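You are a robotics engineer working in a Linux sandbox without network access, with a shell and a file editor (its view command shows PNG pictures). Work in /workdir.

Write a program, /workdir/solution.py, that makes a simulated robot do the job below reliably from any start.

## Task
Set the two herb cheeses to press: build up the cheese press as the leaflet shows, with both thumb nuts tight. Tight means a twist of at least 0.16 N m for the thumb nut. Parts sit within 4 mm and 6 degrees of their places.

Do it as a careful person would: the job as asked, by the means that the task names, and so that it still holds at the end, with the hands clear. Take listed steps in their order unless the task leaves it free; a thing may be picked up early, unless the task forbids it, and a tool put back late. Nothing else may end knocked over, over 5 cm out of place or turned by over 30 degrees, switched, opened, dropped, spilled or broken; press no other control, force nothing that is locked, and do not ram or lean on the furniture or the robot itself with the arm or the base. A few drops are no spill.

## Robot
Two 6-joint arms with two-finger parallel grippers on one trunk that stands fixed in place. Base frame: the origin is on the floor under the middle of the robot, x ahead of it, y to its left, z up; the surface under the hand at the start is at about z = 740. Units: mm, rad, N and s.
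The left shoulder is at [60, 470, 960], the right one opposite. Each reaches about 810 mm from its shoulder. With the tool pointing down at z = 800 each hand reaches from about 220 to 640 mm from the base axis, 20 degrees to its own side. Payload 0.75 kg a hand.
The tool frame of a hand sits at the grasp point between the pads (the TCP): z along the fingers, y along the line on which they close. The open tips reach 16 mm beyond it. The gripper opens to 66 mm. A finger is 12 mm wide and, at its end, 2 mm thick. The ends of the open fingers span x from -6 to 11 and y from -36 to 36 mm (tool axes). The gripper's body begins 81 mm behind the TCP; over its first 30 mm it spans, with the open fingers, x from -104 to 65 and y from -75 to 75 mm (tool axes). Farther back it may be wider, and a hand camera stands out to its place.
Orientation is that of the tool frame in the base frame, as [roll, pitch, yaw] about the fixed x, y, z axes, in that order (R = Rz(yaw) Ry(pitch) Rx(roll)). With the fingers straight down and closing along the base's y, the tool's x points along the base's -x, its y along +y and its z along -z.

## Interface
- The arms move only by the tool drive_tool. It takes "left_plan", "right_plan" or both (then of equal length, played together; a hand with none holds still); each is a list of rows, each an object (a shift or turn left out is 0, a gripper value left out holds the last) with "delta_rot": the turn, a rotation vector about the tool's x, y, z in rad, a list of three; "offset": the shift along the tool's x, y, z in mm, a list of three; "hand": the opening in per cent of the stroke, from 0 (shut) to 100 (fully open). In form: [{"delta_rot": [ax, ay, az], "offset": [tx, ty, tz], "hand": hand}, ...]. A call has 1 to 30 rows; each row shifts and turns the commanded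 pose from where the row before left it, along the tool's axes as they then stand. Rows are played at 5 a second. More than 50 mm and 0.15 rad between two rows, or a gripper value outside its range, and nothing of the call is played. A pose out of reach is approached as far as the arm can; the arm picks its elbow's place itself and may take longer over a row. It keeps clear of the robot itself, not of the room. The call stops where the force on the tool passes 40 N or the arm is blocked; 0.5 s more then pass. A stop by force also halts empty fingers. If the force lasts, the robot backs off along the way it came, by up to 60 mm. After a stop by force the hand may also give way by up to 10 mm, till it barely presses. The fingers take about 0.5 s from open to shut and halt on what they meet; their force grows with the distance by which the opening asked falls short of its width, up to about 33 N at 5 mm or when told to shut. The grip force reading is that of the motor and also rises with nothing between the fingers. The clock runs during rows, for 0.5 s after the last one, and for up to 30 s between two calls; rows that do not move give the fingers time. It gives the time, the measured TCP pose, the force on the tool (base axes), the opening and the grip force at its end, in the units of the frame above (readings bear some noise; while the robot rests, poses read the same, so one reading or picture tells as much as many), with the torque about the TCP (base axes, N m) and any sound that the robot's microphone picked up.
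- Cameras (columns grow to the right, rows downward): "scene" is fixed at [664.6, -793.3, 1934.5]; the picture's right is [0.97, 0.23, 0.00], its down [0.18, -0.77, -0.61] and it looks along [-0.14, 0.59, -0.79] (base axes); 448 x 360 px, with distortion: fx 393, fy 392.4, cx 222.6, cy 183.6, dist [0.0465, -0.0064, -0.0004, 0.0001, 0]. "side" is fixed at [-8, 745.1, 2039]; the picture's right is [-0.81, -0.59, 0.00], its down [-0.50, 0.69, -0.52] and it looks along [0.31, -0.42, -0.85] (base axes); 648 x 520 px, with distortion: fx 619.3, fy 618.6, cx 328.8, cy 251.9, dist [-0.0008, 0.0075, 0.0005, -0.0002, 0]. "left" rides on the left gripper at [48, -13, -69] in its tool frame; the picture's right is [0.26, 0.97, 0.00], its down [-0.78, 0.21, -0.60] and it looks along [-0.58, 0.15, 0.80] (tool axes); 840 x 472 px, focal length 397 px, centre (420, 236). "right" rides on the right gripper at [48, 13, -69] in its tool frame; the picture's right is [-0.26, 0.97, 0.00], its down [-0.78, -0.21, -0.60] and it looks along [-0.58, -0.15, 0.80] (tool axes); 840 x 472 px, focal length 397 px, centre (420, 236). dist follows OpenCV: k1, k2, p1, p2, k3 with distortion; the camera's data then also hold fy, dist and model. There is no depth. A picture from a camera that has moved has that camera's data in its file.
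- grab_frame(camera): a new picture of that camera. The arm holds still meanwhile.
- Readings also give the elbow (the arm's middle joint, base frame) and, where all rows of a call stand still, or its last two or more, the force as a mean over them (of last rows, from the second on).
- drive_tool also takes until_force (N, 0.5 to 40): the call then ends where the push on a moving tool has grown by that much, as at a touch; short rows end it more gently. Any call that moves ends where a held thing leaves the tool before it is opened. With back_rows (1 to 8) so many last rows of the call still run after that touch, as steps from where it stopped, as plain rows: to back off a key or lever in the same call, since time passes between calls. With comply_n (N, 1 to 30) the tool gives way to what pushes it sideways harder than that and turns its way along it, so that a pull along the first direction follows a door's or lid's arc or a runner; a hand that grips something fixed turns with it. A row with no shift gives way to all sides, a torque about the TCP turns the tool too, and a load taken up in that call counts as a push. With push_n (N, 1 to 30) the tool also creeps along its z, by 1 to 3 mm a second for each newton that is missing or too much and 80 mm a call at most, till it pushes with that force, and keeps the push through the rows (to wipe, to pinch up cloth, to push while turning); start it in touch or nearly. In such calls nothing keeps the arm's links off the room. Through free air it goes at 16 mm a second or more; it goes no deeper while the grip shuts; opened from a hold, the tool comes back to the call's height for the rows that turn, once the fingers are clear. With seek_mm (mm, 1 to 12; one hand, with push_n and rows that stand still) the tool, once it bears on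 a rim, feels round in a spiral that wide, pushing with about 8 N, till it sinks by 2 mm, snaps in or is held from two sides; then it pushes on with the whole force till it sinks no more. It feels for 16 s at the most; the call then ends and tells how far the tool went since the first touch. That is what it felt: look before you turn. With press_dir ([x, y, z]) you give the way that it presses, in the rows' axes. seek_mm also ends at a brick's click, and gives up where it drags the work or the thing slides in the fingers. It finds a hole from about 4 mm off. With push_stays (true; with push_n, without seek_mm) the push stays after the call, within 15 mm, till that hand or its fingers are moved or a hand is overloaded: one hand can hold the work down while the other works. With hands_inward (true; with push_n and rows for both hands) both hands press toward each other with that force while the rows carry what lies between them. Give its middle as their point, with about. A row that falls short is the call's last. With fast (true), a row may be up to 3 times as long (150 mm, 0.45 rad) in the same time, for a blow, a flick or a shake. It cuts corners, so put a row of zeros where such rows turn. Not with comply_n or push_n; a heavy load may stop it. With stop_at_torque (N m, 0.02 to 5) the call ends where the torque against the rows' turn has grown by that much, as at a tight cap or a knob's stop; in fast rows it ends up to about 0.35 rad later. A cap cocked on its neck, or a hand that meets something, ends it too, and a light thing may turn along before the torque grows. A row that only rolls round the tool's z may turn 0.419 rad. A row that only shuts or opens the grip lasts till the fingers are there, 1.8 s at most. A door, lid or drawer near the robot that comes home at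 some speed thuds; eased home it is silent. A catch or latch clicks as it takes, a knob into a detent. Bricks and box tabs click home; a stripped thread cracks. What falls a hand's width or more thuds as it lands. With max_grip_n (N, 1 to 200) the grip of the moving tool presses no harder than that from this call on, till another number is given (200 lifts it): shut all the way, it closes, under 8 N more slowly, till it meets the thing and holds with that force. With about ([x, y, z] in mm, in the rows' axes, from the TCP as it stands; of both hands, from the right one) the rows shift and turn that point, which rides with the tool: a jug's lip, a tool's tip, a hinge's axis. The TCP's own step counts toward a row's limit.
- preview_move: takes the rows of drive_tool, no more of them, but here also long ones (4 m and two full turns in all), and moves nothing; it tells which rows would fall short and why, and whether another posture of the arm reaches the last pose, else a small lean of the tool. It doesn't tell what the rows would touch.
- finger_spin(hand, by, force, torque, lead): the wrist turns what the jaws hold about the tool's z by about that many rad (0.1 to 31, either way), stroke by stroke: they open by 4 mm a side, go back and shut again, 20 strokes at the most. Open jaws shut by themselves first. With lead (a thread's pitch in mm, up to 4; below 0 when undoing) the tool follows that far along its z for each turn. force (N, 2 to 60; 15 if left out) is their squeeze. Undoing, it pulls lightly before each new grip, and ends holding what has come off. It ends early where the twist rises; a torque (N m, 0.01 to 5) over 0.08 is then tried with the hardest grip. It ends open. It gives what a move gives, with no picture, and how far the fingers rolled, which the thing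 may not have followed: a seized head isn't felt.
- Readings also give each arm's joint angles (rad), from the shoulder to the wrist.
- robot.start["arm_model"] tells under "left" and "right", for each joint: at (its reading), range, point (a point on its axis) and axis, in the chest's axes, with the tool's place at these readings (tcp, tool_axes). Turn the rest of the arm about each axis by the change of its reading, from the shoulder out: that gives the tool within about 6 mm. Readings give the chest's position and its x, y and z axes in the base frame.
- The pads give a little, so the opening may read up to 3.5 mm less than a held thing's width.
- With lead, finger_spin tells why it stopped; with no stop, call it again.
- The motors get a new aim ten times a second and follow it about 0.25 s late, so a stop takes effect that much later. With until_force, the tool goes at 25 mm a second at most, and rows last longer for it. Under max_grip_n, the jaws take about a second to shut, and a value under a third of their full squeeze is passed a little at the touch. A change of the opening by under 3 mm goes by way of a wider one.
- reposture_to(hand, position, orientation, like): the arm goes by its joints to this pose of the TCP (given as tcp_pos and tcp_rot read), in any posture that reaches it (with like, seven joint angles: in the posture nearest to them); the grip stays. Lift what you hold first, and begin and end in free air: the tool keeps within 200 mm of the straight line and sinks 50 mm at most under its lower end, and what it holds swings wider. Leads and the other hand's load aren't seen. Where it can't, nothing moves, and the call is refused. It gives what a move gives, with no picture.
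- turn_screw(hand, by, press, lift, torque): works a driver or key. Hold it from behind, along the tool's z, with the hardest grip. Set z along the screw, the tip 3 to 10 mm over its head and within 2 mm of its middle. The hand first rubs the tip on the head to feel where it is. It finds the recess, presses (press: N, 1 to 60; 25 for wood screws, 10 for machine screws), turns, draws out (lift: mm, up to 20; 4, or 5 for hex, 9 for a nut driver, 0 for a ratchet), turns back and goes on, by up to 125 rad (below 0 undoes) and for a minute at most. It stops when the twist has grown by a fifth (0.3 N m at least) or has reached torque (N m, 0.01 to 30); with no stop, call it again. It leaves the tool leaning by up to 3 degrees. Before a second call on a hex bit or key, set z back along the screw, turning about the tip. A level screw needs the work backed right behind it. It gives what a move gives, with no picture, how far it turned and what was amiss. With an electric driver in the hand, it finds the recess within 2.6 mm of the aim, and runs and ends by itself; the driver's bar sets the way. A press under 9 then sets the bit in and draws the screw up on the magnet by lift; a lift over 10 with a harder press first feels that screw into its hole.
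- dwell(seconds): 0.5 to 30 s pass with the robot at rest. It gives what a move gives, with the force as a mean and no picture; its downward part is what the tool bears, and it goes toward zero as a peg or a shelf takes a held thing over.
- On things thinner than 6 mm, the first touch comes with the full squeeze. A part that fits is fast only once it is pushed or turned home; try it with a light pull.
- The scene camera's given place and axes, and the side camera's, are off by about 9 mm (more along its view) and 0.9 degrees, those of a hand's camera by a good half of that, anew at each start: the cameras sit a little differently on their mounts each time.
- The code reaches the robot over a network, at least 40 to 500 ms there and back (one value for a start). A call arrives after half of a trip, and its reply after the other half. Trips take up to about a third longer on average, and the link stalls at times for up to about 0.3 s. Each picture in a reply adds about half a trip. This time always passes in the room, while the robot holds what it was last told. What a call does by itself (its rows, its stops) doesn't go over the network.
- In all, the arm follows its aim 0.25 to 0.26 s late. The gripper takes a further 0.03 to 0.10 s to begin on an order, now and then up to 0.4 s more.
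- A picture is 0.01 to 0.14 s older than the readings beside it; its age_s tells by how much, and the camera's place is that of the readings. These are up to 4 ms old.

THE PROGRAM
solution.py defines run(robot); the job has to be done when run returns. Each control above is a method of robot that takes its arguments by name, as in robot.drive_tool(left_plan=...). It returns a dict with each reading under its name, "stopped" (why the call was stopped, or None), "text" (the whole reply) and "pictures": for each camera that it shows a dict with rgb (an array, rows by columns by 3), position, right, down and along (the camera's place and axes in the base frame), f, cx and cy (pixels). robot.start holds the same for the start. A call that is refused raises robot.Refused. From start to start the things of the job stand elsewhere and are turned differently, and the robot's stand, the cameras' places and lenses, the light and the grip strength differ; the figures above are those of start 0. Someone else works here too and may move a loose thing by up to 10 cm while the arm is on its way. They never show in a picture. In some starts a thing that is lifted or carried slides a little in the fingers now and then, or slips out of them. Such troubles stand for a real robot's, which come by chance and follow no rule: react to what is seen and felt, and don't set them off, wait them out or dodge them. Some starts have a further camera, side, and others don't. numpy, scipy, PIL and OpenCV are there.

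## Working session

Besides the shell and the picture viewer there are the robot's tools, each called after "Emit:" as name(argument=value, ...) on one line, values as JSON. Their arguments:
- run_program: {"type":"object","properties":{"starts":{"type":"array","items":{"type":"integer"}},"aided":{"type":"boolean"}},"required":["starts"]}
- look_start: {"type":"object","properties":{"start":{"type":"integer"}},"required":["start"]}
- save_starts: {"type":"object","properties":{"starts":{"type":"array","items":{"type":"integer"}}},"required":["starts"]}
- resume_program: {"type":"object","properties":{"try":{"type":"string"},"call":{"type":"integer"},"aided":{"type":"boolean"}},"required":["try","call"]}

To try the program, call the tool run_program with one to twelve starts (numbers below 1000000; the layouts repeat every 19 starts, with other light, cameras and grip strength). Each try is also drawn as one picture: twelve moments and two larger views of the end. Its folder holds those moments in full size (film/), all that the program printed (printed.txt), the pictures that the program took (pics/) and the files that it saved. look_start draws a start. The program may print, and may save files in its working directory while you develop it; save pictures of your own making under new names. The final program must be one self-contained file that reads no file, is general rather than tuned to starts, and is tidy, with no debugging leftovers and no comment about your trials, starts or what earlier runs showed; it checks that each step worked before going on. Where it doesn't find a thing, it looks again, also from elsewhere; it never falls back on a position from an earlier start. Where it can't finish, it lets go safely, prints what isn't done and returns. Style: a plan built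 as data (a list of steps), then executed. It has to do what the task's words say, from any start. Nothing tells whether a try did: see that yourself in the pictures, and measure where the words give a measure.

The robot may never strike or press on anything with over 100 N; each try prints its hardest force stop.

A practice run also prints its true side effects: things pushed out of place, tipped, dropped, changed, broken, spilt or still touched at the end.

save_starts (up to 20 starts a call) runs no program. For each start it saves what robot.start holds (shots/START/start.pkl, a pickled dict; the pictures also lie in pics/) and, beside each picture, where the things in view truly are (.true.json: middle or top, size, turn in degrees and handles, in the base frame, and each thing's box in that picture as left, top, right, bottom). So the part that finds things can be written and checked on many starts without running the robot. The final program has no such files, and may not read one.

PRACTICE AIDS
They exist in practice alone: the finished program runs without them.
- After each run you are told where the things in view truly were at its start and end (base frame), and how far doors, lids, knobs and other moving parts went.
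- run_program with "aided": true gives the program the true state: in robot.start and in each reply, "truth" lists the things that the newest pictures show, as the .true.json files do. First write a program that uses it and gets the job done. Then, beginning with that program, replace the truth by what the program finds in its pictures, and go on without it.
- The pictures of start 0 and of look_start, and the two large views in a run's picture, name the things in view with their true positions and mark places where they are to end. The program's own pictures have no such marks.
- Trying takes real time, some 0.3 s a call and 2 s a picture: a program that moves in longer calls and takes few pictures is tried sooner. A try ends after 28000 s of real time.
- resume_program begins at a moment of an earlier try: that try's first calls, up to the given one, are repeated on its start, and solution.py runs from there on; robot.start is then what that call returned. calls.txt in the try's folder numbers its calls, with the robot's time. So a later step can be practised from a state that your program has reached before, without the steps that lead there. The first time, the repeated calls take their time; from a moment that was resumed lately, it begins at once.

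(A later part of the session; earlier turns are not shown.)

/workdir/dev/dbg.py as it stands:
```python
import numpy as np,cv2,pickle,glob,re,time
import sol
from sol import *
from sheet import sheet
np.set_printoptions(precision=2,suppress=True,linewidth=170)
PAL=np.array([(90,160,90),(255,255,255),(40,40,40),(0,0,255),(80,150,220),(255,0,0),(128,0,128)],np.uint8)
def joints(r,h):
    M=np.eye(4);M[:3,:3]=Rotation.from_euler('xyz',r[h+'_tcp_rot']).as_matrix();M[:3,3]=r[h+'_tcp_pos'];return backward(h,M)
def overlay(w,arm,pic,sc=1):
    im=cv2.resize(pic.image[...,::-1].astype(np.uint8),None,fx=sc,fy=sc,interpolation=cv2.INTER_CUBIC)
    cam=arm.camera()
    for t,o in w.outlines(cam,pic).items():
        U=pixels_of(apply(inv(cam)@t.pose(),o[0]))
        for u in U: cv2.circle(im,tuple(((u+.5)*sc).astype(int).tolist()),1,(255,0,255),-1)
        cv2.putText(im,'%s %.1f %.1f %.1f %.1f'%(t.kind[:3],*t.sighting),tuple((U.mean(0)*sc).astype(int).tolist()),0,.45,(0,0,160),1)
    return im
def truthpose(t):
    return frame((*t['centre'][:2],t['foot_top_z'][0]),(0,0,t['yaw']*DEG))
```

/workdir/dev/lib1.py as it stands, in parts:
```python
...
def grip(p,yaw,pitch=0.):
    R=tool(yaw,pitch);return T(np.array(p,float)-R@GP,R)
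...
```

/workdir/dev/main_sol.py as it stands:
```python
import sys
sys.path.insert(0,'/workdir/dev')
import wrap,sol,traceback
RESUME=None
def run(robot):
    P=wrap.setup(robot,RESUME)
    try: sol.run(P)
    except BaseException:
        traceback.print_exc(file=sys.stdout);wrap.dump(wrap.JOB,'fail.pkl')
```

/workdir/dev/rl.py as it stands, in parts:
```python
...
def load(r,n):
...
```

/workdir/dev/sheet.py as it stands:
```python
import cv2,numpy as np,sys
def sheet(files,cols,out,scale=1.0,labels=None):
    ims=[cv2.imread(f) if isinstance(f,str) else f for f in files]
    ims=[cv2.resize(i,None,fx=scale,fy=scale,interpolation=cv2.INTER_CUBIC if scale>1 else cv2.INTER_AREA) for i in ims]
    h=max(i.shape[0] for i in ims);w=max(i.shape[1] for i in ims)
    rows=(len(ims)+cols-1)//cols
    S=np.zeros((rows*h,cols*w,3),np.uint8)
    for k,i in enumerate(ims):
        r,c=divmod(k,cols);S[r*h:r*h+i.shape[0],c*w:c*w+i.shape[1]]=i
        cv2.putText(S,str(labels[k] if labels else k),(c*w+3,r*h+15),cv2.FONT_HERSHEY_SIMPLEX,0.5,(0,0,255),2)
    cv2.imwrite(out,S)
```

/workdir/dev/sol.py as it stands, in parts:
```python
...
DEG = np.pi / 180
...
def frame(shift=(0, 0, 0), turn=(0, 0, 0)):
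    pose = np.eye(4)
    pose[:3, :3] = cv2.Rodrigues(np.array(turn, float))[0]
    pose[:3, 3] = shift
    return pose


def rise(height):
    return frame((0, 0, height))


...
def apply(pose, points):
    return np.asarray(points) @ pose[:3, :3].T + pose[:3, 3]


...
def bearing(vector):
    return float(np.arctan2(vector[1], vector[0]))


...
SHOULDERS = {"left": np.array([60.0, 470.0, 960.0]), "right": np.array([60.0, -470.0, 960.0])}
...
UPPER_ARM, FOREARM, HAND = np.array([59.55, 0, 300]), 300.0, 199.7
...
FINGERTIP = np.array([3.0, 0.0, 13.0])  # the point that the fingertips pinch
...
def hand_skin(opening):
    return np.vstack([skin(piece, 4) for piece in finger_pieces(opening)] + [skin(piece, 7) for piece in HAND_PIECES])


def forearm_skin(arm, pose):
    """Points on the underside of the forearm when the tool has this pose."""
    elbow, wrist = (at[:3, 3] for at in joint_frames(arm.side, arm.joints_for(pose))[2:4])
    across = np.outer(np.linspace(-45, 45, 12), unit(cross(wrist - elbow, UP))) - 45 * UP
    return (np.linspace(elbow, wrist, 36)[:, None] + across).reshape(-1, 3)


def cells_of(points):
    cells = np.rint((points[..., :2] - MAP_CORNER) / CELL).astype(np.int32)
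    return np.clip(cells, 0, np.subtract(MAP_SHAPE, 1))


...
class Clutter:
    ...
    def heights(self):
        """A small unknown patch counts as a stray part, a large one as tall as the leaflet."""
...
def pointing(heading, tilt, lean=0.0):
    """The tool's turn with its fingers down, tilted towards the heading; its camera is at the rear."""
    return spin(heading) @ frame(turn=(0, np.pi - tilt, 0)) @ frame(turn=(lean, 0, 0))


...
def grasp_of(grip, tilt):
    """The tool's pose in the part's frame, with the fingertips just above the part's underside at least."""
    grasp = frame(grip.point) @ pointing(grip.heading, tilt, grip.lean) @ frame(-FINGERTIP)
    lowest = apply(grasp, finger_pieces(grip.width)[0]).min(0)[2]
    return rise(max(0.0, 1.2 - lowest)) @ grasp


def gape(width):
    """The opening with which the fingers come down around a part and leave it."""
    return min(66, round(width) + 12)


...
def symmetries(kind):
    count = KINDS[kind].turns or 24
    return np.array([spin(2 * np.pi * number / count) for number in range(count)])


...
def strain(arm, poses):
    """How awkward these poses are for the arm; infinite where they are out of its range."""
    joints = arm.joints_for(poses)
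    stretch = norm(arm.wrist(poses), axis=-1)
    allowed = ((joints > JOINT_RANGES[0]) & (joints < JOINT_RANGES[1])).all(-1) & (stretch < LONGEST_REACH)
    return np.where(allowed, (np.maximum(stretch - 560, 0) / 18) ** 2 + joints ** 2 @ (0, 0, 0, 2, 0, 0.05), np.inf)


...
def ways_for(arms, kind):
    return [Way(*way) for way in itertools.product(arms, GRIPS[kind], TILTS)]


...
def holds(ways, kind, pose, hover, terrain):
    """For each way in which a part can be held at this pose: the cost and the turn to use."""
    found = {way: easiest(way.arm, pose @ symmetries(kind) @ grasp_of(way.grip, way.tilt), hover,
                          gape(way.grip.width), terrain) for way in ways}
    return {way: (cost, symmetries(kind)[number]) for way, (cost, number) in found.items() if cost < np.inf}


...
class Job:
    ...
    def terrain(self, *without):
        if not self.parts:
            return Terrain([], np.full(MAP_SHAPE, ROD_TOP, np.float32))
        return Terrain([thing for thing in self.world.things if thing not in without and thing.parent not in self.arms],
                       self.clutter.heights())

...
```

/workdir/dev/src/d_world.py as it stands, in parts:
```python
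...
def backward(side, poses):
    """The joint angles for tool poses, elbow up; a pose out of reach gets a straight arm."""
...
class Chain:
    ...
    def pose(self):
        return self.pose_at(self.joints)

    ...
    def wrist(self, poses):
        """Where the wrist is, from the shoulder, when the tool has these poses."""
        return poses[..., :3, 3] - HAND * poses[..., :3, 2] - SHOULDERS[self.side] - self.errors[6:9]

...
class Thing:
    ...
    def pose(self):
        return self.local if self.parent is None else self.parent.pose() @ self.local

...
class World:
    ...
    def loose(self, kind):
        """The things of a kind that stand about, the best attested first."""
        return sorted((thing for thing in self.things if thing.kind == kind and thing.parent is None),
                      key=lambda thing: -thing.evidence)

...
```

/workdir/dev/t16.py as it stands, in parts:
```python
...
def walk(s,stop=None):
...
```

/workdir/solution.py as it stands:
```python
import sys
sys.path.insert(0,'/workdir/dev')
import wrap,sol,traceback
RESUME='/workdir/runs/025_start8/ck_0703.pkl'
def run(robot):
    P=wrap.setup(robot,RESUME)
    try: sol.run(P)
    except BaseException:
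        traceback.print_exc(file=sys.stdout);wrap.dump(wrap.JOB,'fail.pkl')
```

```bash
cd /workdir/dev; grep -v -E ' (lower|lift|hover) ' ../runs/030_start8/trace.txt | sed -E 's/(\.[0-9][0-9]?)/\1/g' | cut -c1-150; cat t16.out
```

```text
703 plan arm=right cost=2.72 direct=True tilt=0.00 at=[301.48 -468.71 740.00]
721 shut opening=31.00
724 held sighting=(0.47 0.76 1.00 0.98) at=[1.91 0.01 22.60] axis=[0.00 -0.00 -1.00] press=(5.02 0.59 0.94 0.74)
730 held sighting=(0.47 0.76 1.00 0.98) at=[1.96 -0.02 22.51] axis=[0.01 0.00 -1.00] press=(3.91 0.58 0.94 0.67)
736 held sighting=(0.47 0.80 1.00 0.98) at=[2.06 -0.04 22.52] axis=[0.01 0.00 -1.00] press=(3.84 0.62 0.95 0.66)
736 placed short=0.77 error=[-0.82 0.09 0.82] tilt=0.14
743 seat seated=(1.26 0.69 1.00 0.97) amiss=(1.26 0.75 1.00 0.98) error=[-0.36 0.14 0.11] tilt=0.40
743 step name=fit the second nut t=1320.10 cpu=8.38 wall=50.69
743 plan arm=right cost=7.44 direct=True tilt=31.00 at=[613.81 -253.81 740.04]
763 shut opening=30.20
766 held sighting=(0.59 0.83 1.00 0.84) at=[8.32 -0.06 22.17] axis=[-0.52 0.00 -0.85] press=(0.57 0.61 0.97 0.97)
771 held sighting=(0.59 0.82 1.00 0.84) at=[8.34 -0.06 22.14] axis=[-0.52 0.01 -0.85] press=(1.16 0.50 0.97 0.90)
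778 held sighting=(0.59 0.86 1.00 0.84) at=[8.37 -0.06 22.11] axis=[-0.52 0.00 -0.85] press=(1.19 0.55 0.99 0.99)
778 placed short=0.09 error=[-0.07 -0.28 0.30] tilt=0.36
787 seat seated=(1.02 0.76 1.00 1.00) amiss=(1.01 0.79 1.00 1.00) error=[0.28 -0.55 -0.32] tilt=0.42
787 step name=tighten the first nut t=1403.40 cpu=13.97 wall=117.77
787 arc arm=right n=45 tilt=0.00
793 nut sighting=(0.61 0.61 1.00 0.93) at=[-105.43 0.15 178.92]
811 stroke stopped=False twist=0.10 force=[-1.00 0.00 0.00] off=[0.17 0.51 -0.27]
817 stroke stopped=False twist=0.04 force=[0.40 1.70 1.20] off=[0.59 1.99 0.71]
822 nut sighting=(0.61 0.72 1.00 0.95) at=[-105.41 0.14 176.96]
837 stroke stopped=False twist=0.11 force=[1.20 2.60 0.40] off=[-0.08 -0.69 -3.69]
843 stroke stopped=False twist=0.04 force=[0.10 3.30 3.00] off=[0.21 0.16 -1.11]
848 nut sighting=(0.61 0.68 1.00 0.96) at=[-105.40 0.12 174.75]
865 stroke stopped=False twist=0.10 force=[-0.80 2.60 0.00] off=[-0.44 -1.00 -2.61]
874 stroke stopped=False twist=0.10 force=[-0.40 1.50 0.30] off=[0.15 -0.33 -1.88]
879 nut sighting=(0.61 0.68 1.00 0.92) at=[-105.38 0.12 171.86]
898 STOPPED why=stopped in row 13 (right hand): the torque grew by the amount asked; the commanded pose is
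898 stroke stopped=True twist=-0.24 force=[0.40 1.80 0.50] off=[0.48 0.50 0.72]
904 nut sighting=(0.61 0.74 1.00 0.93) at=[-105.36 0.12 171.40]
918 wring twist=0.34 slid=[-0.06 0.00 0.00]
919 step name=tighten the second nut t=1736.20 cpu=23.11 wall=448.57
919 arc arm=left n=45 tilt=0.00
924 nut sighting=(0.63 0.78 1.00 1.00) at=[105.20 -0.36 178.24]
937 stroke stopped=False twist=0.07 force=[1.40 -0.60 1.10] off=[-0.37 0.54 2.00]
943 stroke stopped=False twist=0.10 force=[-0.60 2.10 0.20] off=[-0.74 0.21 0.57]
948 nut sighting=(0.63 0.82 1.00 1.00) at=[105.17 -0.36 176.06]
963 stroke stopped=False twist=0.08 force=[2.10 -1.20 0.10] off=[-0.27 0.26 -2.38]
969 stroke stopped=False twist=0.03 force=[3.70 -4.30 0.90] off=[0.05 0.14 -3.42]
974 nut sighting=(0.62 0.78 1.00 1.00) at=[105.19 -0.36 173.77]
989 stroke stopped=False twist=0.09 force=[-0.50 1.10 0.50] off=[-1.44 0.72 -0.35]
998 stroke stopped=False twist=0.07 force=[-0.30 0.00 0.10] off=[-1.34 0.82 -1.40]
1003 nut sighting=(0.62 0.80 1.00 0.96) at=[105.21 -0.37 171.63]
1018 STOPPED why=stopped in row 7 (left hand): the torque grew by the amount asked; the commanded pose is n
1018 stroke stopped=True twist=-0.05 force=[1.60 -2.90 2.90] off=[0.02 1.08 -2.37]
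1024 nut sighting=(0.63 0.77 1.00 0.99) at=[105.21 -0.36 170.75]
1038 SETBACK why=the left hand does not settle around the nut
1038 arc arm=left n=45 tilt=0.00
1041 nut sighting=(0.63 0.69 1.00 1.00) at=[105.21 -0.36 171.07]
1055 STOPPED why=stopped in row 3 (left hand): the torque grew by the amount asked; the commanded pose is n
1055 stroke stopped=True twist=-0.36 force=[3.60 -2.30 2.20] off=[0.01 -0.36 -0.80]
1062 nut sighting=(0.63 0.72 1.00 0.99) at=[105.22 -0.36 170.76]
1075 wring twist=0.56 slid=[0.00 0.02 -0.01]
1076 step name=end t=2132.50 cpu=32.59 wall=809.79
0 12s tra:L0/4 gri:L0/2 mou:L0/3 mou:L31/5 che:L22/7 che:R46/17 fol:L31/6 fol:R39/10 bar:FAIL(33,[0])@660,-122 spr:R22/4> spr:L0/4 spr:R31/6 was:R31/5> was:L0/4 was:none nut:R22/4> nut:L0/3 nut:FAIL(16,[0])@599,10 arc:L0/45 arc:L31/18
1 12s tra:L0/4 gri:L12/3 mou:L0/3 mou:L12/3 che:R0/4 che:R12/5 fol:R0/3 fol:R31/5 bar:FAIL(57,[0])@604,-75 spr:R12/4 spr:R31/7 was:R12/4 was:R31/7 nut:R12/3 nut:R31/6 arc:R0/45 arc:R31/16
2 12s tra:L0/4 gri:L12/3 mou:L12/3 mou:L22/4 che:R0/4 che:R0/4 fol:R12/3 fol:L39/8 bar:R0/3 spr:R0/4 spr:R22/5 was:R0/4 was:R12/5 nut:R0/3 nut:R22/4 arc:R0/45 arc:R0/45
3 13s tra:L0/2> tra:R0/4 gri:L39/8 mou:L39/8 mou:L39/9 che:R12/4 che:R0/4 fol:R0/3 fol:R0/2 bar:R0/2 spr:R31/6 spr:R0/4 was:R22/6 was:R12/5 nut:R22/5 nut:R0/3 arc:R31/18 arc:R0/45
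4 10s tra:L0/2> tra:R12/4 gri:L31/5 mou:L31/6 mou:L22/8 che:R0/4 che:R22/7 fol:R0/3 fol:R22/4 bar:R12/6 spr:R31/6 spr:FAIL(10,[0])@657,-49 was:R0/4 was:R39/9 nut:R0/3 nut:R39/8 arc:R0/45 arc:L39/14
5 11s tra:L0/4 gri:FAIL(20,[0])@646,56 mou:L0/3 mou:L31/5 che:R22/7 che:R22/7 fol:R22/4 fol:R22/4 bar:FAIL(36,[0])@719,-275 spr:R39/8 spr:R22/5 was:R31/7 was:R22/5 nut:R31/6 nut:R22/4 arc:L0/45 arc:R22/18
6 8s tra:L12/8 gri:L31/8 mou:L31/7 mou:L31/7 che:R12/5 che:R0/4 fol:R12/4 fol:R31/10 bar:R12/4 spr:R39/8 spr:R0/4 was:R31/8 was:R39/9 nut:R31/7 nut:R12/3 arc:L12/20 arc:R0/45
7 10s tra:L0/2> tra:R12/4 gri:L0/2> gri:R22/4 mou:L39/11 mou:L46/19 che:R22/7 che:R12/5 fol:R22/5 fol:R39/9 bar:R24*/10 spr:R39/9 spr:R12/4 was:R39/9 was:R12/4 nut:R39/8 nut:R12/3 arc:L22/15 arc:R0/45
8 12s tra:L0/4 gri:L12/3 mou:L12/3 mou:L12/3 che:R0/4 che:R12/5 fol:R12/3 fol:R31/6 bar:R12/3 spr:R0/4 spr:R39/9 was:R0/4 was:R31/8 nut:R0/3 nut:R31/7 arc:R0/45 arc:L0/45
9 11s tra:L12/5 gri:L22/4 mou:L22/4 mou:L22/5 che:R0/4 che:L46/13 fol:R0/2 fol:R22/4 bar:R12/5 spr:R0/3 spr:R22/6 was:R0/4 was:R31/6 nut:R0/3 nut:R22/4 arc:R0/45 arc:R22/17
10 11s tra:L12/5 gri:FAIL(23,[0])@654,50 mou:L22/4 mou:L12/5 che:R0/4 che:FAIL(22,[0])@715,-128 fol:R22/4 fol:R22/6 bar:R0/2 spr:R22/5 spr:R31/7 was:R12/5 was:R0/4 nut:R22/4 nut:R0/3 arc:R12/21 arc:R0/45
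11 12s tra:L12/5 gri:L22/4 mou:L0/3 mou:L22/4 che:R12/4 che:R39/10 fol:R0/3 fol:L22/4 bar:R16*/8 spr:R22/6 spr:R0/4 was:R22/5 was:R0/4 nut:R22/4 nut:R0/3 arc:L0/45 arc:R0/45
12 14s tra:L12/3> tra:R12/4 gri:L22*/6> gri:R22/4 mou:L39/9 mou:L39/10 che:R31/8 che:R39/11 fol:R31/6 fol:R12/4 bar:R24*/10 spr:R46/11 spr:R12/4 was:R39/10 was:R12/4 nut:R39/9 nut:R12/3 arc:L22/20 arc:R0/45
13 15s tra:L0/4 gri:L12/3 mou:L12/3 mou:L12/4 che:R22/7 che:R22/7 fol:R22/4 fol:R22/4 bar:R0/3> bar:L12/4 spr:R31/7 spr:R31/7 was:R31/6 was:R22/6 nut:R31/6 nut:R22/5 arc:R31/13 arc:L0/45
14 10s tra:L12/8 gri:L31/8 mou:L31/7 mou:L31/8 che:R31/8 che:R12/5 fol:R31/5 fol:R12/4 bar:R24*/11 spr:L22/6 spr:R12/5 was:R46/12 was:R12/4 nut:R46/11 nut:R31/7 arc:L22/21 arc:R0/45
15 10s tra:L0/4 gri:L22/4 mou:L12/3 mou:L0/3 che:R22/7 che:FAIL(21,[0])@643,11 fol:R22/4 fol:R22/4 bar:FAIL(42,[0])@736,-383 spr:R39/8 spr:R22/5 was:R39/8 was:R22/5 nut:R39/7 nut:R12/4 arc:L31/15 arc:L0/45
16 10s tra:L0/2> tra:R0/4 gri:FAIL(17,[0])@723,253 mou:L39/8 mou:L46/12 che:R0/4 che:R12/4 fol:R0/2 fol:FAIL(15,[0])@629,-3 bar:R32*/15 spr:R0/4 spr:R31/7 was:R0/4 was:R22/7 nut:R0/3 nut:R31/5 arc:R0/45 arc:R31/17
17 10s tra:L0/4 gri:L12*/8 mou:L0/3 mou:L22/4 che:R31/8 che:R39/10 fol:L22/4 fol:L46/10 bar:FAIL(31,[0])@672,-266 spr:R31/7 spr:R46/15 was:R31/6 was:R46/16 nut:L22/4 nut:R46/13 arc:L22/18 arc:L0/45
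18 14s tra:L0/4 gri:L12/4 mou:L0/3 mou:L22/3 che:R31/8 che:R31/8 fol:L22/4 fol:R39/7 bar:R16*/8> bar:L0/2 spr:R46/10 spr:R31/6 was:R39/11 was:R31/7 nut:R46/9 nut:R31/5 arc:L0/45 arc:L22/16
```

```bash
cd /workdir/dev; python - <<'E'
import cv2,numpy as np,glob
ims=[]
for s in (0,5,15,16):
    im=cv2.imread(f'/workdir/shots/{s}/pics/000_scene.png')
    ims.append(cv2.resize(im[60:340,170:420],None,fx=1.7,fy=1.7,interpolation=cv2.INTER_CUBIC))
r1=np.hstack(ims)
ims=[]
for f in sorted(glob.glob('/workdir/shots/*/pics/000_side.png'))[:3]:
    print(f);ims.append(cv2.resize(cv2.imread(f),(566,454)))
r2=np.hstack(ims);r2=np.pad(r2,((0,0),(0,r1.shape[1]-r2.shape[1]),(0,0)))
cv2.imwrite('/workdir/view/a.png',np.vstack([r1,r2]))
E
```

```text
/workdir/shots/0/pics/000_side.png
/workdir/shots/1/pics/000_side.png
/workdir/shots/10/pics/000_side.png
```

View /workdir/view/a.png

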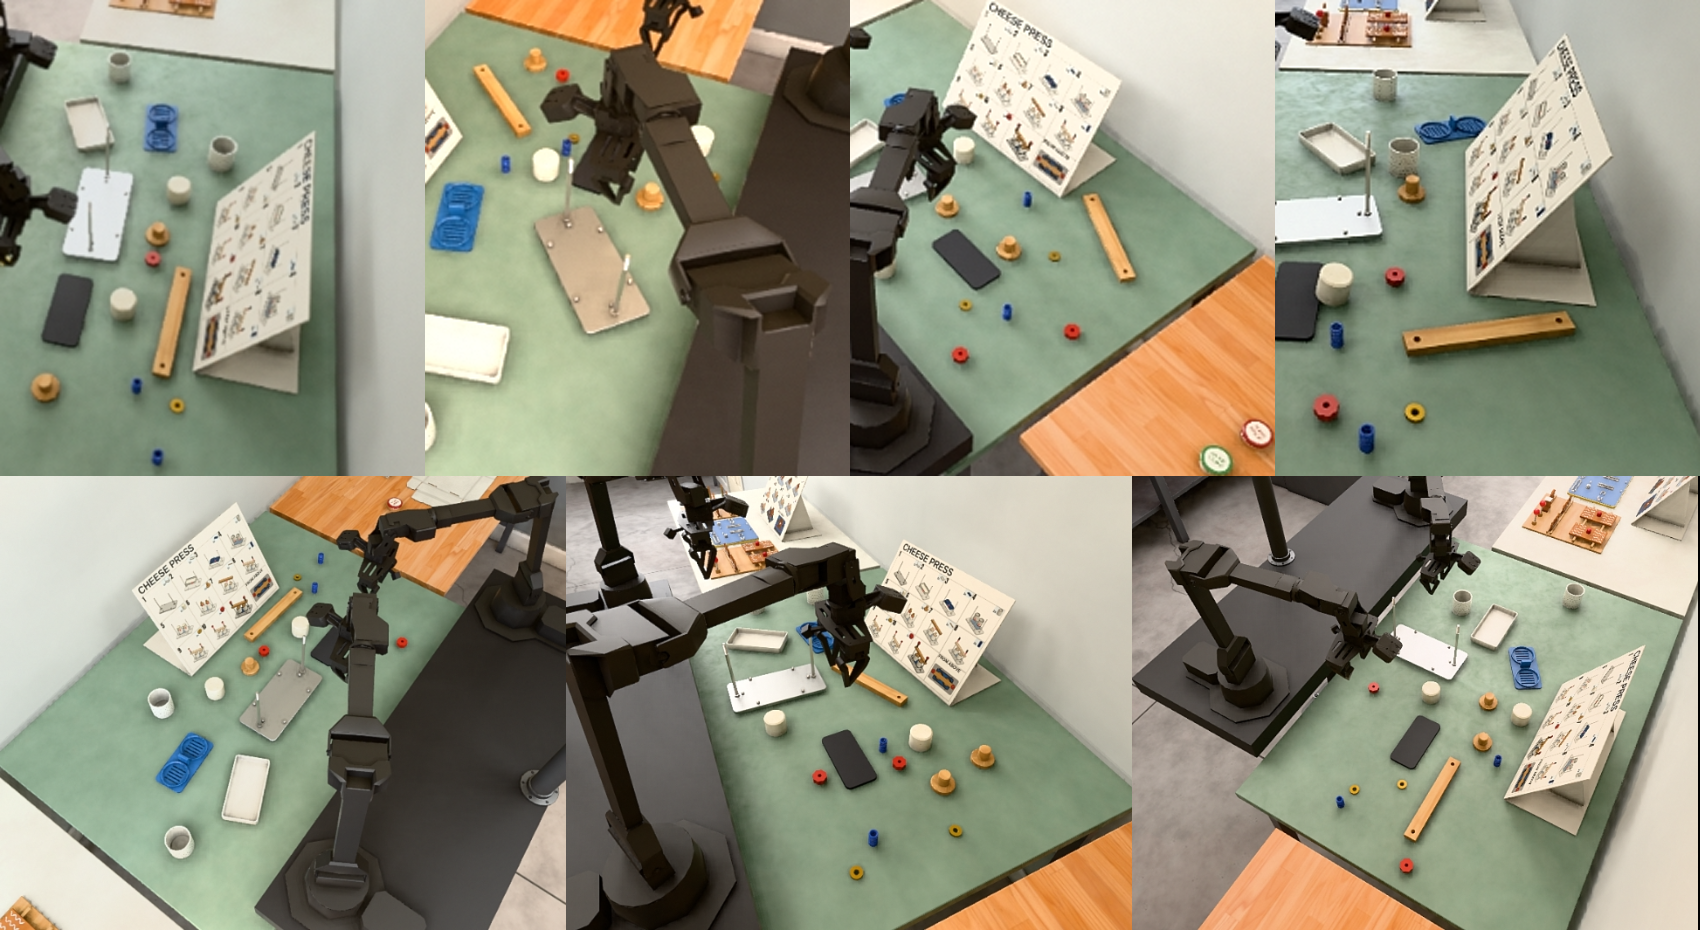

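```bash
cd /workdir/dev; export OMP_NUM_THREADS=1; cat > t19.py <<'E'
from t16 import *
def why(s,name):
    job,st=walk(s,name);kind=st.details[0]
    L=job.world.loose(kind)
    for th in L:
        ter=job.terrain(th)
        if holds(ways_for(job.arms,kind),kind,th.pose(),PICK_HOVER,ter): continue
        H=job.clutter.heights();lf=np.argwhere(H==270)*CELL+MAP_CORNER
        print(s,name,th.pose()[:3,3],'yaw %.0f'%(bearing(th.pose()[:2,0])/DEG),'leaflet x>%d'%lf[abs(lf[:,1])<150,0].min(),'base',job.parts['base'].pose()[:2,3],'%.0f'%(bearing(job.parts['base'].pose()[:2,0])/DEG),'d',[int(norm((th.pose()[:3,3]-SHOULDERS[a.side])[:2])) for a in job.arms])
        out=[];best=1e9
        for way in ways_for(job.arms,kind):
            tools=th.pose()@symmetries(kind)@grasp_of(way.grip,way.tilt)
            best=min(best,norm(way.arm.wrist(tools),axis=1).min())
            stn=strain(way.arm,np.vstack([tools,rise(55)@tools])).reshape(2,-1).max(0)
            R=[]
            for k in np.flatnonzero(np.isfinite(stn)):
                def worst(P,m):
                    r,c=cells_of(P).T;lack=ter.grown[r,c,m]-P[:,2];i=lack.argmax();return lack[i],P[i],ter.grown[r[i],c[i],m]-TABLE,i
                sk=hand_skin(gape(way.grip.width))
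                a=worst(apply(tools[k],sk),0);b=worst(forearm_skin(way.arm,tools[k]),1)
                low=apply(tools[k],sk)[sk[:,2]<-30,2].min()-TABLE-4
                R.append((max(a[0],b[0],2-low),'%s%d hand %.0f(h%.0f %s) fore %.0f(h%.0f) low %.0f'%(way.arm.side[0],round(way.tilt/DEG),a[0],a[2],sk[a[3]].round(),b[0],b[2],low)))
            if R: out.append(min(R))
        print('   min stretch %.0f'%best,*['\n     '+o[1] for o in sorted(out)[:3]])
for s,n in [(0,'bar'),(0,'second nut'),(1,'bar'),(4,'second spring'),(5,'grid'),(5,'bar'),(10,'grid'),(10,'second cheese'),(15,'second cheese'),(15,'bar'),(16,'grid'),(16,'second follower'),(17,'bar')]: why(s,n)
E
timeout 550 python t19.py
```

```text
0 bar [ 660. -122.  740.] yaw -93 leaflet x>722 base [462. 111.] -88 d [842, 693]
   min stretch 569
0 second nut [599.  10. 740.] yaw -102 leaflet x>722 base [462. 111.] -88 d [708, 721]
   min stretch 557 
     l39 hand 49(h130 [  45.  -50. -111.]) fore 26(h200) low 23 
     l46 hand 54(h130 [  22.  -75. -100.]) fore 46(h200) low 12 
     l-46 hand 93(h130 [-104.   24. -135.]) fore 48(h200) low 7
1 bar [604. -75. 740.] yaw -65 leaflet x>708 base [371.  10.] -3 d [770, 672]
   min stretch 596
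4 second spring [657. -49. 740.] yaw -71 leaflet x>724 base [461. -50.] 42 d [791, 730]
   min stretch 578
5 grid [646.  56. 740.] yaw 109 leaflet x>708 base [377.  59.] -45 d [717, 787]
   min stretch 601
5 bar [ 719. -275.  740.] yaw -39 leaflet x>708 base [377.  59.] -45 d [994, 687]
   min stretch 560 
     r-31 hand 197(h272 [ 10. -72. -38.]) fore -138(h0) low 21 
     r-39 hand 203(h272 [ 12. -68. -36.]) fore -122(h0) low 16 
     r-46 hand 211(h272 [ 10. -64. -34.]) fore -73(h40) low -2
10 grid [654.  50. 740.] yaw -58 leaflet x>774 base [363. -53.] 179 d [727, 789]
   min stretch 590
10 second cheese [ 715. -128.  740.] yaw -147 leaflet x>774 base [363. -53.] 179 d [886, 738]
   min stretch 586
15 second cheese [643.  11. 740.] yaw 124 leaflet x>722 base [402.  43.] 171 d [742, 755]
   min stretch 588
15 bar [ 736. -383.  740.] yaw -115 leaflet x>722 base [402.  43.] 171 d [1088, 681]
   min stretch 559 
     r46 hand 0(h0 [ 8. 24. 16.]) fore -109(h0) low 2 
     r39 hand 0(h0 [ 8. 24. 16.]) fore -125(h0) low 13 
     r31 hand 0(h0 [ 8. 24. 16.]) fore -141(h0) low 20
16 grid [723. 253. 740.] yaw 20 leaflet x>726 base [ 446. -102.] 11 d [697, 980]
   min stretch 586
16 second follower [629.  -3. 740.] yaw 107 leaflet x>726 base [ 446. -102.] 11 d [739, 736]
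   min stretch 584
17 bar [ 672. -266.  740.] yaw 94 leaflet x>708 base [403. 104.] 119 d [957, 645]
   min stretch 562 
     r46 hand 0(h0 [ 8. 24. 16.]) fore -103(h10) low 2 
     r39 hand 0(h0 [ 8. 24. 16.]) fore -115(h10) low 13 
     r31 hand 0(h0 [ 8. 24. 16.]) fore -127(h40) low 20
```

```bash
cd /workdir/dev; export OMP_NUM_THREADS=1; python - <<'E'
from dbg import *
r=pickle.load(open('/workdir/shots/0/start.pkl','rb'))
m=r['arm_model']['right']
for k,v in m.items(): print(k,v)
print(joints(r,'right'),r['right_joint angles'])
for d in (690,720,740):
  for z in (749,765,777):
    o=[]
    for t in (31,39,46,53,60):
        p=frame(SHOULDERS['right']*(1,1,0)+(d,0,z))@pointing(0,t*DEG)@frame(-FINGERTIP)
        q=backward('right',p);w=norm(p[:3,3]-HAND*p[:3,2]-SHOULDERS['right'])
        o.append('%d:%.0f q2=%.2f q5=%.2f'%(t,w,q[1],q[4]))
    print(d,z,*o,sep=' | ')
E
```

```text
at [0.74142, 0.26128, 0.0, 1.42628, 0.00087, 1.47777, 0.73653]
range [[-3.05433, 3.05433], [-1.81514, 1.22173], [0.0, 0.0], [0.03491, 3.10669], [-3.05433, 3.05433], [-1.8326, 2.19911], [-3.05433, 3.05433]]
point [[60.0, -470.0, -48.1], [60.0, -470.0, 0.0], [60.0, -470.0, 0.0], [159.6, -378.8, 274.4], [306.1, -244.7, 251.1], [379.3, -177.6, 239.5], [377.4, -179.2, 134.8]]
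axis [[0.0, 0.0, 1.0], [-0.6753, 0.7376, 0.0], [0.0, 0.0, 0.0], [-0.6753, 0.7376, 0.0], [0.7325, 0.6707, -0.1165], [-0.6752, 0.7376, 0.0009], [-0.0181, -0.0154, -0.9997]]
slides [False, False, False, False, False, False, False]
tcp [375.8, -180.7, 39.8]
tool_axes [[-0.9998, -0.0038, 0.0174], [-0.0041, 0.9999, -0.0154], [-0.0173, -0.0154, -0.9997]]
[ 0.74  0.26  1.43 -0.    1.48  0.74] [0.742, 0.262, 0.0, 1.426, 0.0, 1.478, 0.737]
690 | 749 | 31:584 q2=1.15 q5=0.71 | 39:560 q2=1.07 q5=0.42 | 46:543 q2=1.03 q5=0.19 | 53:528 q2=1.02 q5=0.03 | 60:517 q2=1.03 q5=0.23
690 | 765 | 31:583 q2=1.12 q5=0.73 | 39:559 q2=1.03 q5=0.44 | 46:541 q2=1.00 q5=0.21 | 53:526 q2=0.98 q5=0.00 | 60:515 q2=0.99 q5=0.21
690 | 777 | 31:583 q2=1.10 q5=0.75 | 39:559 q2=1.01 q5=0.46 | 46:540 q2=0.97 q5=0.23 | 53:525 q2=0.96 q5=0.02 | 60:513 q2=0.96 q5=0.19
720 | 749 | 31:614 q2=1.42 q5=0.99 | 39:590 q2=1.22 q5=0.59 | 46:572 q2=1.15 q5=0.32 | 53:558 q2=1.12 q5=0.10 | 60:547 q2=1.12 q5=0.11
720 | 765 | 31:613 q2=1.39 q5=1.01 | 39:589 q2=1.19 q5=0.61 | 46:571 q2=1.12 q5=0.34 | 53:556 q2=1.09 q5=0.12 | 60:544 q2=1.08 q5=0.10
720 | 777 | 31:613 q2=1.37 q5=1.03 | 39:589 q2=1.17 q5=0.62 | 46:570 q2=1.09 q5=0.36 | 53:554 q2=1.06 q5=0.13 | 60:542 q2=1.05 q5=0.08
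740 | 749 | 31:634 q2=1.42 q5=0.99 | 39:610 q2=1.45 q5=0.82 | 46:592 q2=1.27 q5=0.45 | 53:578 q2=1.21 q5=0.20 | 60:567 q2=1.20 q5=0.02
740 | 765 | 31:633 q2=1.39 q5=1.01 | 39:609 q2=1.42 q5=0.84 | 46:591 q2=1.23 q5=0.47 | 53:576 q2=1.17 q5=0.21 | 60:564 q2=1.16 q5=0.01
740 | 777 | 31:633 q2=1.37 q5=1.03 | 39:609 q2=1.40 q5=0.86 | 46:590 q2=1.20 q5=0.48 | 53:574 q2=1.15 q5=0.23 | 60:562 q2=1.13 q5=0.01
```

```bash
cd /workdir/dev; ls -la . src; wc -l src/*; cat use.sh build.py
```

```text
.:
total 16476
drwxr-xr-x 5 agent agent     4096 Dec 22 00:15 .
drwxr-xr-x 8 agent agent     4096 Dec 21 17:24 ..
drwxr-xr-x 2 agent agent     4096 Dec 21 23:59 __pycache__
-rw-r--r-- 1 agent agent   494191 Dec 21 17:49 ba.pkl
-rw-r--r-- 1 agent agent     6841 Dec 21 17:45 ba.py
-rw-r--r-- 1 agent agent      142 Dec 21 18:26 build.py
-rw-r--r-- 1 agent agent     4423 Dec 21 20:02 cal.py
-rw-r--r-- 1 agent agent 16079318 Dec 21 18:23 col.pkl
-rw-r--r-- 1 agent agent      988 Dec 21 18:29 dbg.py
-rw-r--r-- 1 agent agent      706 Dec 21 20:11 evo.py
-rw-r--r-- 1 agent agent     3437 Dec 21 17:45 fing.pkl
-rw-r--r-- 1 agent agent      663 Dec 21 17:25 kin0.py
-rw-r--r-- 1 agent agent     3335 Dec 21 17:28 lib0.py
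-rw-r--r-- 1 agent agent     4344 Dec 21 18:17 lib1.py
-rwxr-xr-x 1 agent agent      195 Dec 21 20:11 lw.sh
-rw-r--r-- 1 agent agent      252 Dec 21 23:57 main_sol.py
-rw-r--r-- 1 agent agent      833 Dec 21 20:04 ortho.py
-rw-r--r-- 1 agent agent      247 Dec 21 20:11 ov.py
-rw-r--r-- 1 agent agent      679 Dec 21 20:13 rl.py
-rw-r--r-- 1 agent agent      641 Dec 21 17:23 sheet.py
-rw-r--r-- 1 agent agent    93042 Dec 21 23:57 sol.py
drwxr-xr-x 2 agent agent     4096 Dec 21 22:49 src
drwxr-xr-x 2 agent agent     4096 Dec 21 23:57 src_bak1
-rw-r--r-- 1 agent agent      602 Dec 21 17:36 t1.py
-rw-r--r-- 1 agent agent      484 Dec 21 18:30 t10.py
-rw-r--r-- 1 agent agent     1961 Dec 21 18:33 t11.py
-rw-r--r-- 1 agent agent     1545 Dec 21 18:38 t12.py
-rw-r--r-- 1 agent agent     1433 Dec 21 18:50 t13.py
-rw-r--r-- 1 agent agent     3396 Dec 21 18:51 t14.py
-rw-r--r-- 1 agent agent      577 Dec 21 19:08 t15.py
-rw-r--r-- 1 agent agent     3656 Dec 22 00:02 t16.out
-rw-r--r-- 1 agent agent     2405 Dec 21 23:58 t16.py
-rw-r--r-- 1 agent agent      949 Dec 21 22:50 t17.py
-rw-r--r-- 1 agent agent      655 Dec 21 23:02 t18.py
-rw-r--r-- 1 agent agent     1849 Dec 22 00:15 t19.py
-rw-r--r-- 1 agent agent      507 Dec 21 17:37 t2.py
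-rw-r--r-- 1 agent agent      495 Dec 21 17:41 t3.py
-rw-r--r-- 1 agent agent     4294 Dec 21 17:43 t4.py
-rw-r--r-- 1 agent agent      658 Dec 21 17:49 t5.py
-rw-r--r-- 1 agent agent     1649 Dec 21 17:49 t6.py
-rw-r--r-- 1 agent agent     1912 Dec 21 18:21 t7.py
-rw-r--r-- 1 agent agent     1019 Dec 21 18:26 t8.py
-rw-r--r-- 1 agent agent     2344 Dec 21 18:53 t9.py
-rwxr-xr-x 1 agent agent      338 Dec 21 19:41 use.sh
-rw-r--r-- 1 agent agent     6027 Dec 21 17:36 vis0.py
-rw-r--r-- 1 agent agent     2717 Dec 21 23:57 wrap.py
-rw-r--r-- 1 agent agent      705 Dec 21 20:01 zoom.py

src:
total 112
drwxr-xr-x 2 agent agent  4096 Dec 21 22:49 .
drwxr-xr-x 5 agent agent  4096 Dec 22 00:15 ..
-rw-r--r-- 1 agent agent  2190 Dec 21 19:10 a_geometry.py
-rw-r--r-- 1 agent agent  6392 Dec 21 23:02 b_shapes.py
-rw-r--r-- 1 agent agent 13845 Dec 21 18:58 c_vision.py
-rw-r--r-- 1 agent agent 22716 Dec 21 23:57 d_world.py
-rw-r--r-- 1 agent agent 14813 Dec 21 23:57 e_planning.py
-rw-r--r-- 1 agent agent  8740 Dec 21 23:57 f_arm.py
-rw-r--r-- 1 agent agent 24346 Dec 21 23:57 g_job.py
   84 src/a_geometry.py
  119 src/b_shapes.py
  259 src/c_vision.py
  427 src/d_world.py
  289 src/e_planning.py
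  168 src/f_arm.py
  506 src/g_job.py
 1852 total
#!/bin/bash
# use.sh [run call] : build, and set the checkpoint from which solution.py resumes
cd /workdir/dev; python build.py
if [ -n "$1" ]; then d=$(ls -d /workdir/runs/$1*|head -1); sed "s#^RESUME=None#RESUME='$d/ck_$(printf %04d $2).pkl'#" main_sol.py > ../solution.py; else cp main_sol.py ../solution.py; fi
python -c "import sol"
import glob,re,sys
src=''.join(open(f).read() for f in sorted(glob.glob('/workdir/dev/src/*.py')))
open('/workdir/dev/sol.py','w').write(src)
```

```bash
cd /workdir/dev; cat src/a_geometry.py src/b_shapes.py
```

```text
"""Build up the cheese press with two arms and their hand cameras.

The parts are found by fitting their outlines to the pictures. The same fit calibrates the
arms, so that a part in the fingers can be lined up with its place. PLAN lists the steps.
Lengths are in mm and angles in rad; a pose is a 4 x 4 matrix.
"""
import functools
import itertools
from collections import namedtuple

import cv2
import numpy as np
from numpy.linalg import inv, norm
from scipy.linalg import block_diag
from scipy.spatial import ConvexHull
from scipy.spatial.transform import Rotation

TABLE = 740.0
WORK_AREA = np.array([[195.0, -780.0], [860.0, 780.0]])
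DEG = np.pi / 180
UP = np.array([0.0, 0.0, 1.0])


class Setback(Exception):
    """A step did not come out as it should."""


# ---------------------------------------------------------------------------- geometry

def frame(shift=(0, 0, 0), turn=(0, 0, 0)):
    pose = np.eye(4)
    pose[:3, :3] = cv2.Rodrigues(np.array(turn, float))[0]
    pose[:3, 3] = shift
    return pose


def rise(height):
    return frame((0, 0, height))


def spin(angle):
    return frame(turn=(0, 0, angle))


def turn_of(pose):
    return Rotation.from_matrix(pose[:3, :3]).as_rotvec()


def apply(pose, points):
    return np.asarray(points) @ pose[:3, :3].T + pose[:3, 3]


def about(point, turn):
    """The motion that turns space about a point."""
    return frame(point, turn) @ frame(-np.asarray(point))


def nudged(pose, step):
    """The pose shifted by step[:3] and turned about its own origin by step[3:], in outer axes."""
    return frame(step[:3]) @ about(pose[:3, 3], step[3:]) @ pose


def unit(vectors):
    return vectors / np.maximum(norm(vectors, axis=-1, keepdims=True), 1e-9)


def cross(a, b):
    product = np.empty(np.broadcast_shapes(a.shape, b.shape))
    for i, j, k in ((0, 1, 2), (1, 2, 0), (2, 0, 1)):
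        product[..., i] = a[..., j] * b[..., k] - a[..., k] * b[..., j]
    return product


def tilt_of(pose):
    return float(np.arccos(np.clip(pose[2, 2], -1, 1)))


def bearing(vector):
    return float(np.arctan2(vector[1], vector[0]))


def corners(xs, ys, zs):
    return np.array(list(itertools.product(xs, ys, zs)), float)


# ---------------------------------------------------------------------------- shapes

def oblong(length, width, radius, centre=(0, 0)):
    """Points around a rectangle with round corners, anticlockwise."""
    count = int(np.clip(radius, 4, 16))
    arcs = []
    for quarter, signs in enumerate([(1, 1), (-1, 1), (-1, -1), (1, -1)]):
        angles = (quarter + (np.arange(count) + 0.5) / count) * np.pi / 2
        middle = np.multiply(signs, (length / 2 - radius, width / 2 - radius)) + centre
        arcs.append(middle + radius * np.c_[np.cos(angles), np.sin(angles)])
    points = []
    for arc, following in zip(arcs, arcs[1:] + arcs[:1]):
        side = np.linspace(arc[-1], following[0], 2 + int(norm(following[0] - arc[-1]) / 4))
        points += [arc, side[1:-1]]
    return np.pad(np.vstack(points), ((0, 0), (0, 1)))


def circle(radius, centre=(0, 0), lobe=0.0):
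    """Points around a circle, or around a knob with eight lobes of that height."""
    angles = np.linspace(0, 2 * np.pi, 64 if radius > 7 else 32, endpoint=False)
    radii = radius + lobe * np.cos(8 * angles)
    return np.c_[centre[0] + radii * np.cos(angles), centre[1] + radii * np.sin(angles), 0 * angles]


def normals_of(rim):
    ahead = unit(np.roll(rim, -1, 0) - rim)
    return cross(unit(ahead + np.roll(ahead, 1, 0)), UP)


class Prism:
    """A body with upright sides. Bores show as rims in its top; a floor makes the bore a cavity."""
    SIDES = np.vstack([circle(1.0)[::2], UP, -UP])

    def __init__(self, rim, low, high, bevel=0.5, bores=(), floor=None, faint=False):
        self.rim, self.low, self.high, self.bevel, self.faint = rim, low, high, bevel, faint
        self.normals = normals_of(rim)
        self.convex_normals = normals_of(cv2.blur(np.tile(rim, (3, 1)), (1, 9))[len(rim):2 * len(rim)])
        self.bores = [(bore + UP * high, normals_of(bore)) for bore in bores]
        self.cavity = None if floor is None else Prism(bores[0], floor, high + 1)
        self.vertices = np.vstack([rim + UP * low, rim + UP * high])
        self.extent = (self.vertices @ self.SIDES.T).max(0)
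        self.middle = self.vertices.mean(0)
        self.radius = norm(self.vertices - self.middle, axis=1).max()

    def distance(self, points):
        """How far the points lie outside of the body, at least."""
        return (points @ self.SIDES.T - self.extent).max(-1)

    def edges(self, eye):
        """Points of the outline seen from the eye, their outward normals, and which are not bores."""
        facing = ((eye - self.rim) * self.convex_normals).sum(1) > 0
        core, along = self.rim - self.bevel * self.normals, cross(UP, self.normals)
        low, high = self.low + self.bevel, self.high - self.bevel
        pieces = []
        for height, sign, in_view in ((low, -1, eye[2] < low), (high, 1, eye[2] > high)):
            shown = facing != in_view
            pieces.append((core[shown] + UP * height, along[shown], self.normals[shown] + sign * UP))
        heights = np.arange(low + 1, high, 2.0)[:, None] * UP
        for i in np.flatnonzero(facing != np.roll(facing, 1)):
            pieces.append((core[i] + heights, UP + 0 * heights, self.normals[i] + 0 * heights))
        outer = sum(len(piece[0]) for piece in pieces)
        if eye[2] > self.high + 10:
            pieces += [(bore, cross(UP, normals), normals) for bore, normals in self.bores]
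        points, along, outward = (np.vstack(column) for column in zip(*pieces))
        normals = unit(cross(along, points - eye))
        normals *= np.where((normals * outward).sum(1) < 0, -1, 1)[:, None]
        points[:outer] += self.bevel * normals[:outer]
        return points, normals, np.arange(len(points)) < outer

    def hides(self, eye, points):
        rays = points - eye
        hidden = norm(cross(unit(rays), self.middle - eye), axis=1) < self.radius
        if hidden.any():
            rays = rays[hidden]
            slopes = rays @ self.SIDES.T + 1e-9
            meets = (self.extent - 0.3 - self.SIDES @ eye) / slopes
            enter = np.where(slopes < 0, meets, 0).max(1)
            blocked = enter < np.where(slopes > 0, meets, 1).min(1).clip(max=1)
            if self.cavity:
                blocked &= np.maximum(self.cavity.distance(eye + rays * enter[:, None]),
                                      self.cavity.distance(eye + rays)) > 0.5
            hidden[hidden] = blocked
        return hidden


ROD_X, ROD_TOP = 105.0, 181.0
RING_X = 43.0
SIDES_OF_PRESS = (-1, 1)

# Each kind has its origin under its middle. `turns` is the order of its symmetry, 0 if round.
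Kind = namedtuple("Kind", "count colour turns prisms")
KINDS = {
    "base": Kind(1, "pale", 2, [Prism(oblong(250, 120, 12), 0.5, 13, 2)] + [
        Prism(circle(4, (side * ROD_X, 0)), 18, ROD_TOP, 1.8, faint=True) for side in SIDES_OF_PRESS]),
    "tray": Kind(1, "pale", 2, [Prism(oblong(170, 90, 8), 0, 22, 1.2, [oblong(164, 84, 5)], floor=4)]),
    "grid": Kind(1, "blue", 2, [Prism(oblong(160, 80, 10), 0, 4.5, 0.8), Prism(oblong(8, 30, 2), 4, 34, 1.2)] + [
        Prism(circle(35, (side * RING_X, 0)), 4, 11, faint=True) for side in SIDES_OF_PRESS]),
    "mould": Kind(2, "pale", 0, [Prism(circle(30), 0, 60, 0.8, [circle(27)], floor=3)]),
    "cheese": Kind(2, "pale", 0, [Prism(circle(25.5), 0, 46, 4)]),
    "follower": Kind(2, "tan", 0, [Prism(circle(26), 0, 12, 1.5), Prism(circle(13), 12, 40, 1.5)]),
    "bar": Kind(1, "tan", 2, [
        Prism(oblong(244, 32, 1), 0, 16, 0.8, [circle(5, (side * ROD_X, 0)) for side in SIDES_OF_PRESS])]),
    "spring": Kind(2, "blue", 0, [Prism(circle(8.7), 0, 36, 1.5)]),
    "washer": Kind(2, "tan", 0, [Prism(circle(12), 0, 6, 0.5, [circle(5)])]),
    "nut": Kind(2, "red", 0, [Prism(circle(15.2, lobe=0.75), 6, 18, 0.3, [circle(4.1)]), Prism(circle(11), 0, 6, 0.3)]),
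    "slate": Kind(1, "dark", 2, [Prism(oblong(160, 75, 10), 0, 8, 0.8)]),
}


def finger_pieces(opening):
    """The two fingers as convex sets of points in the tool frame."""
    tip = corners((-2, 7.8), (0, 2.2), (16.5,))
    waist = corners((-13.2, 14.2), (3, 15.7), (-15,))
    root = corners((-24, 20), (5, 28), (-45,))
    hub = np.vstack([corners((10, 16), (3, 30), (-28,)), corners((10, 22), (3, 55), (-40, -58))])
    pieces = [np.vstack([tip, waist]), np.vstack([waist, root]), hub]
    return [(piece + (0, opening / 2, 0)) * (1, sign, 1) for sign in (1, -1) for piece in pieces]
```

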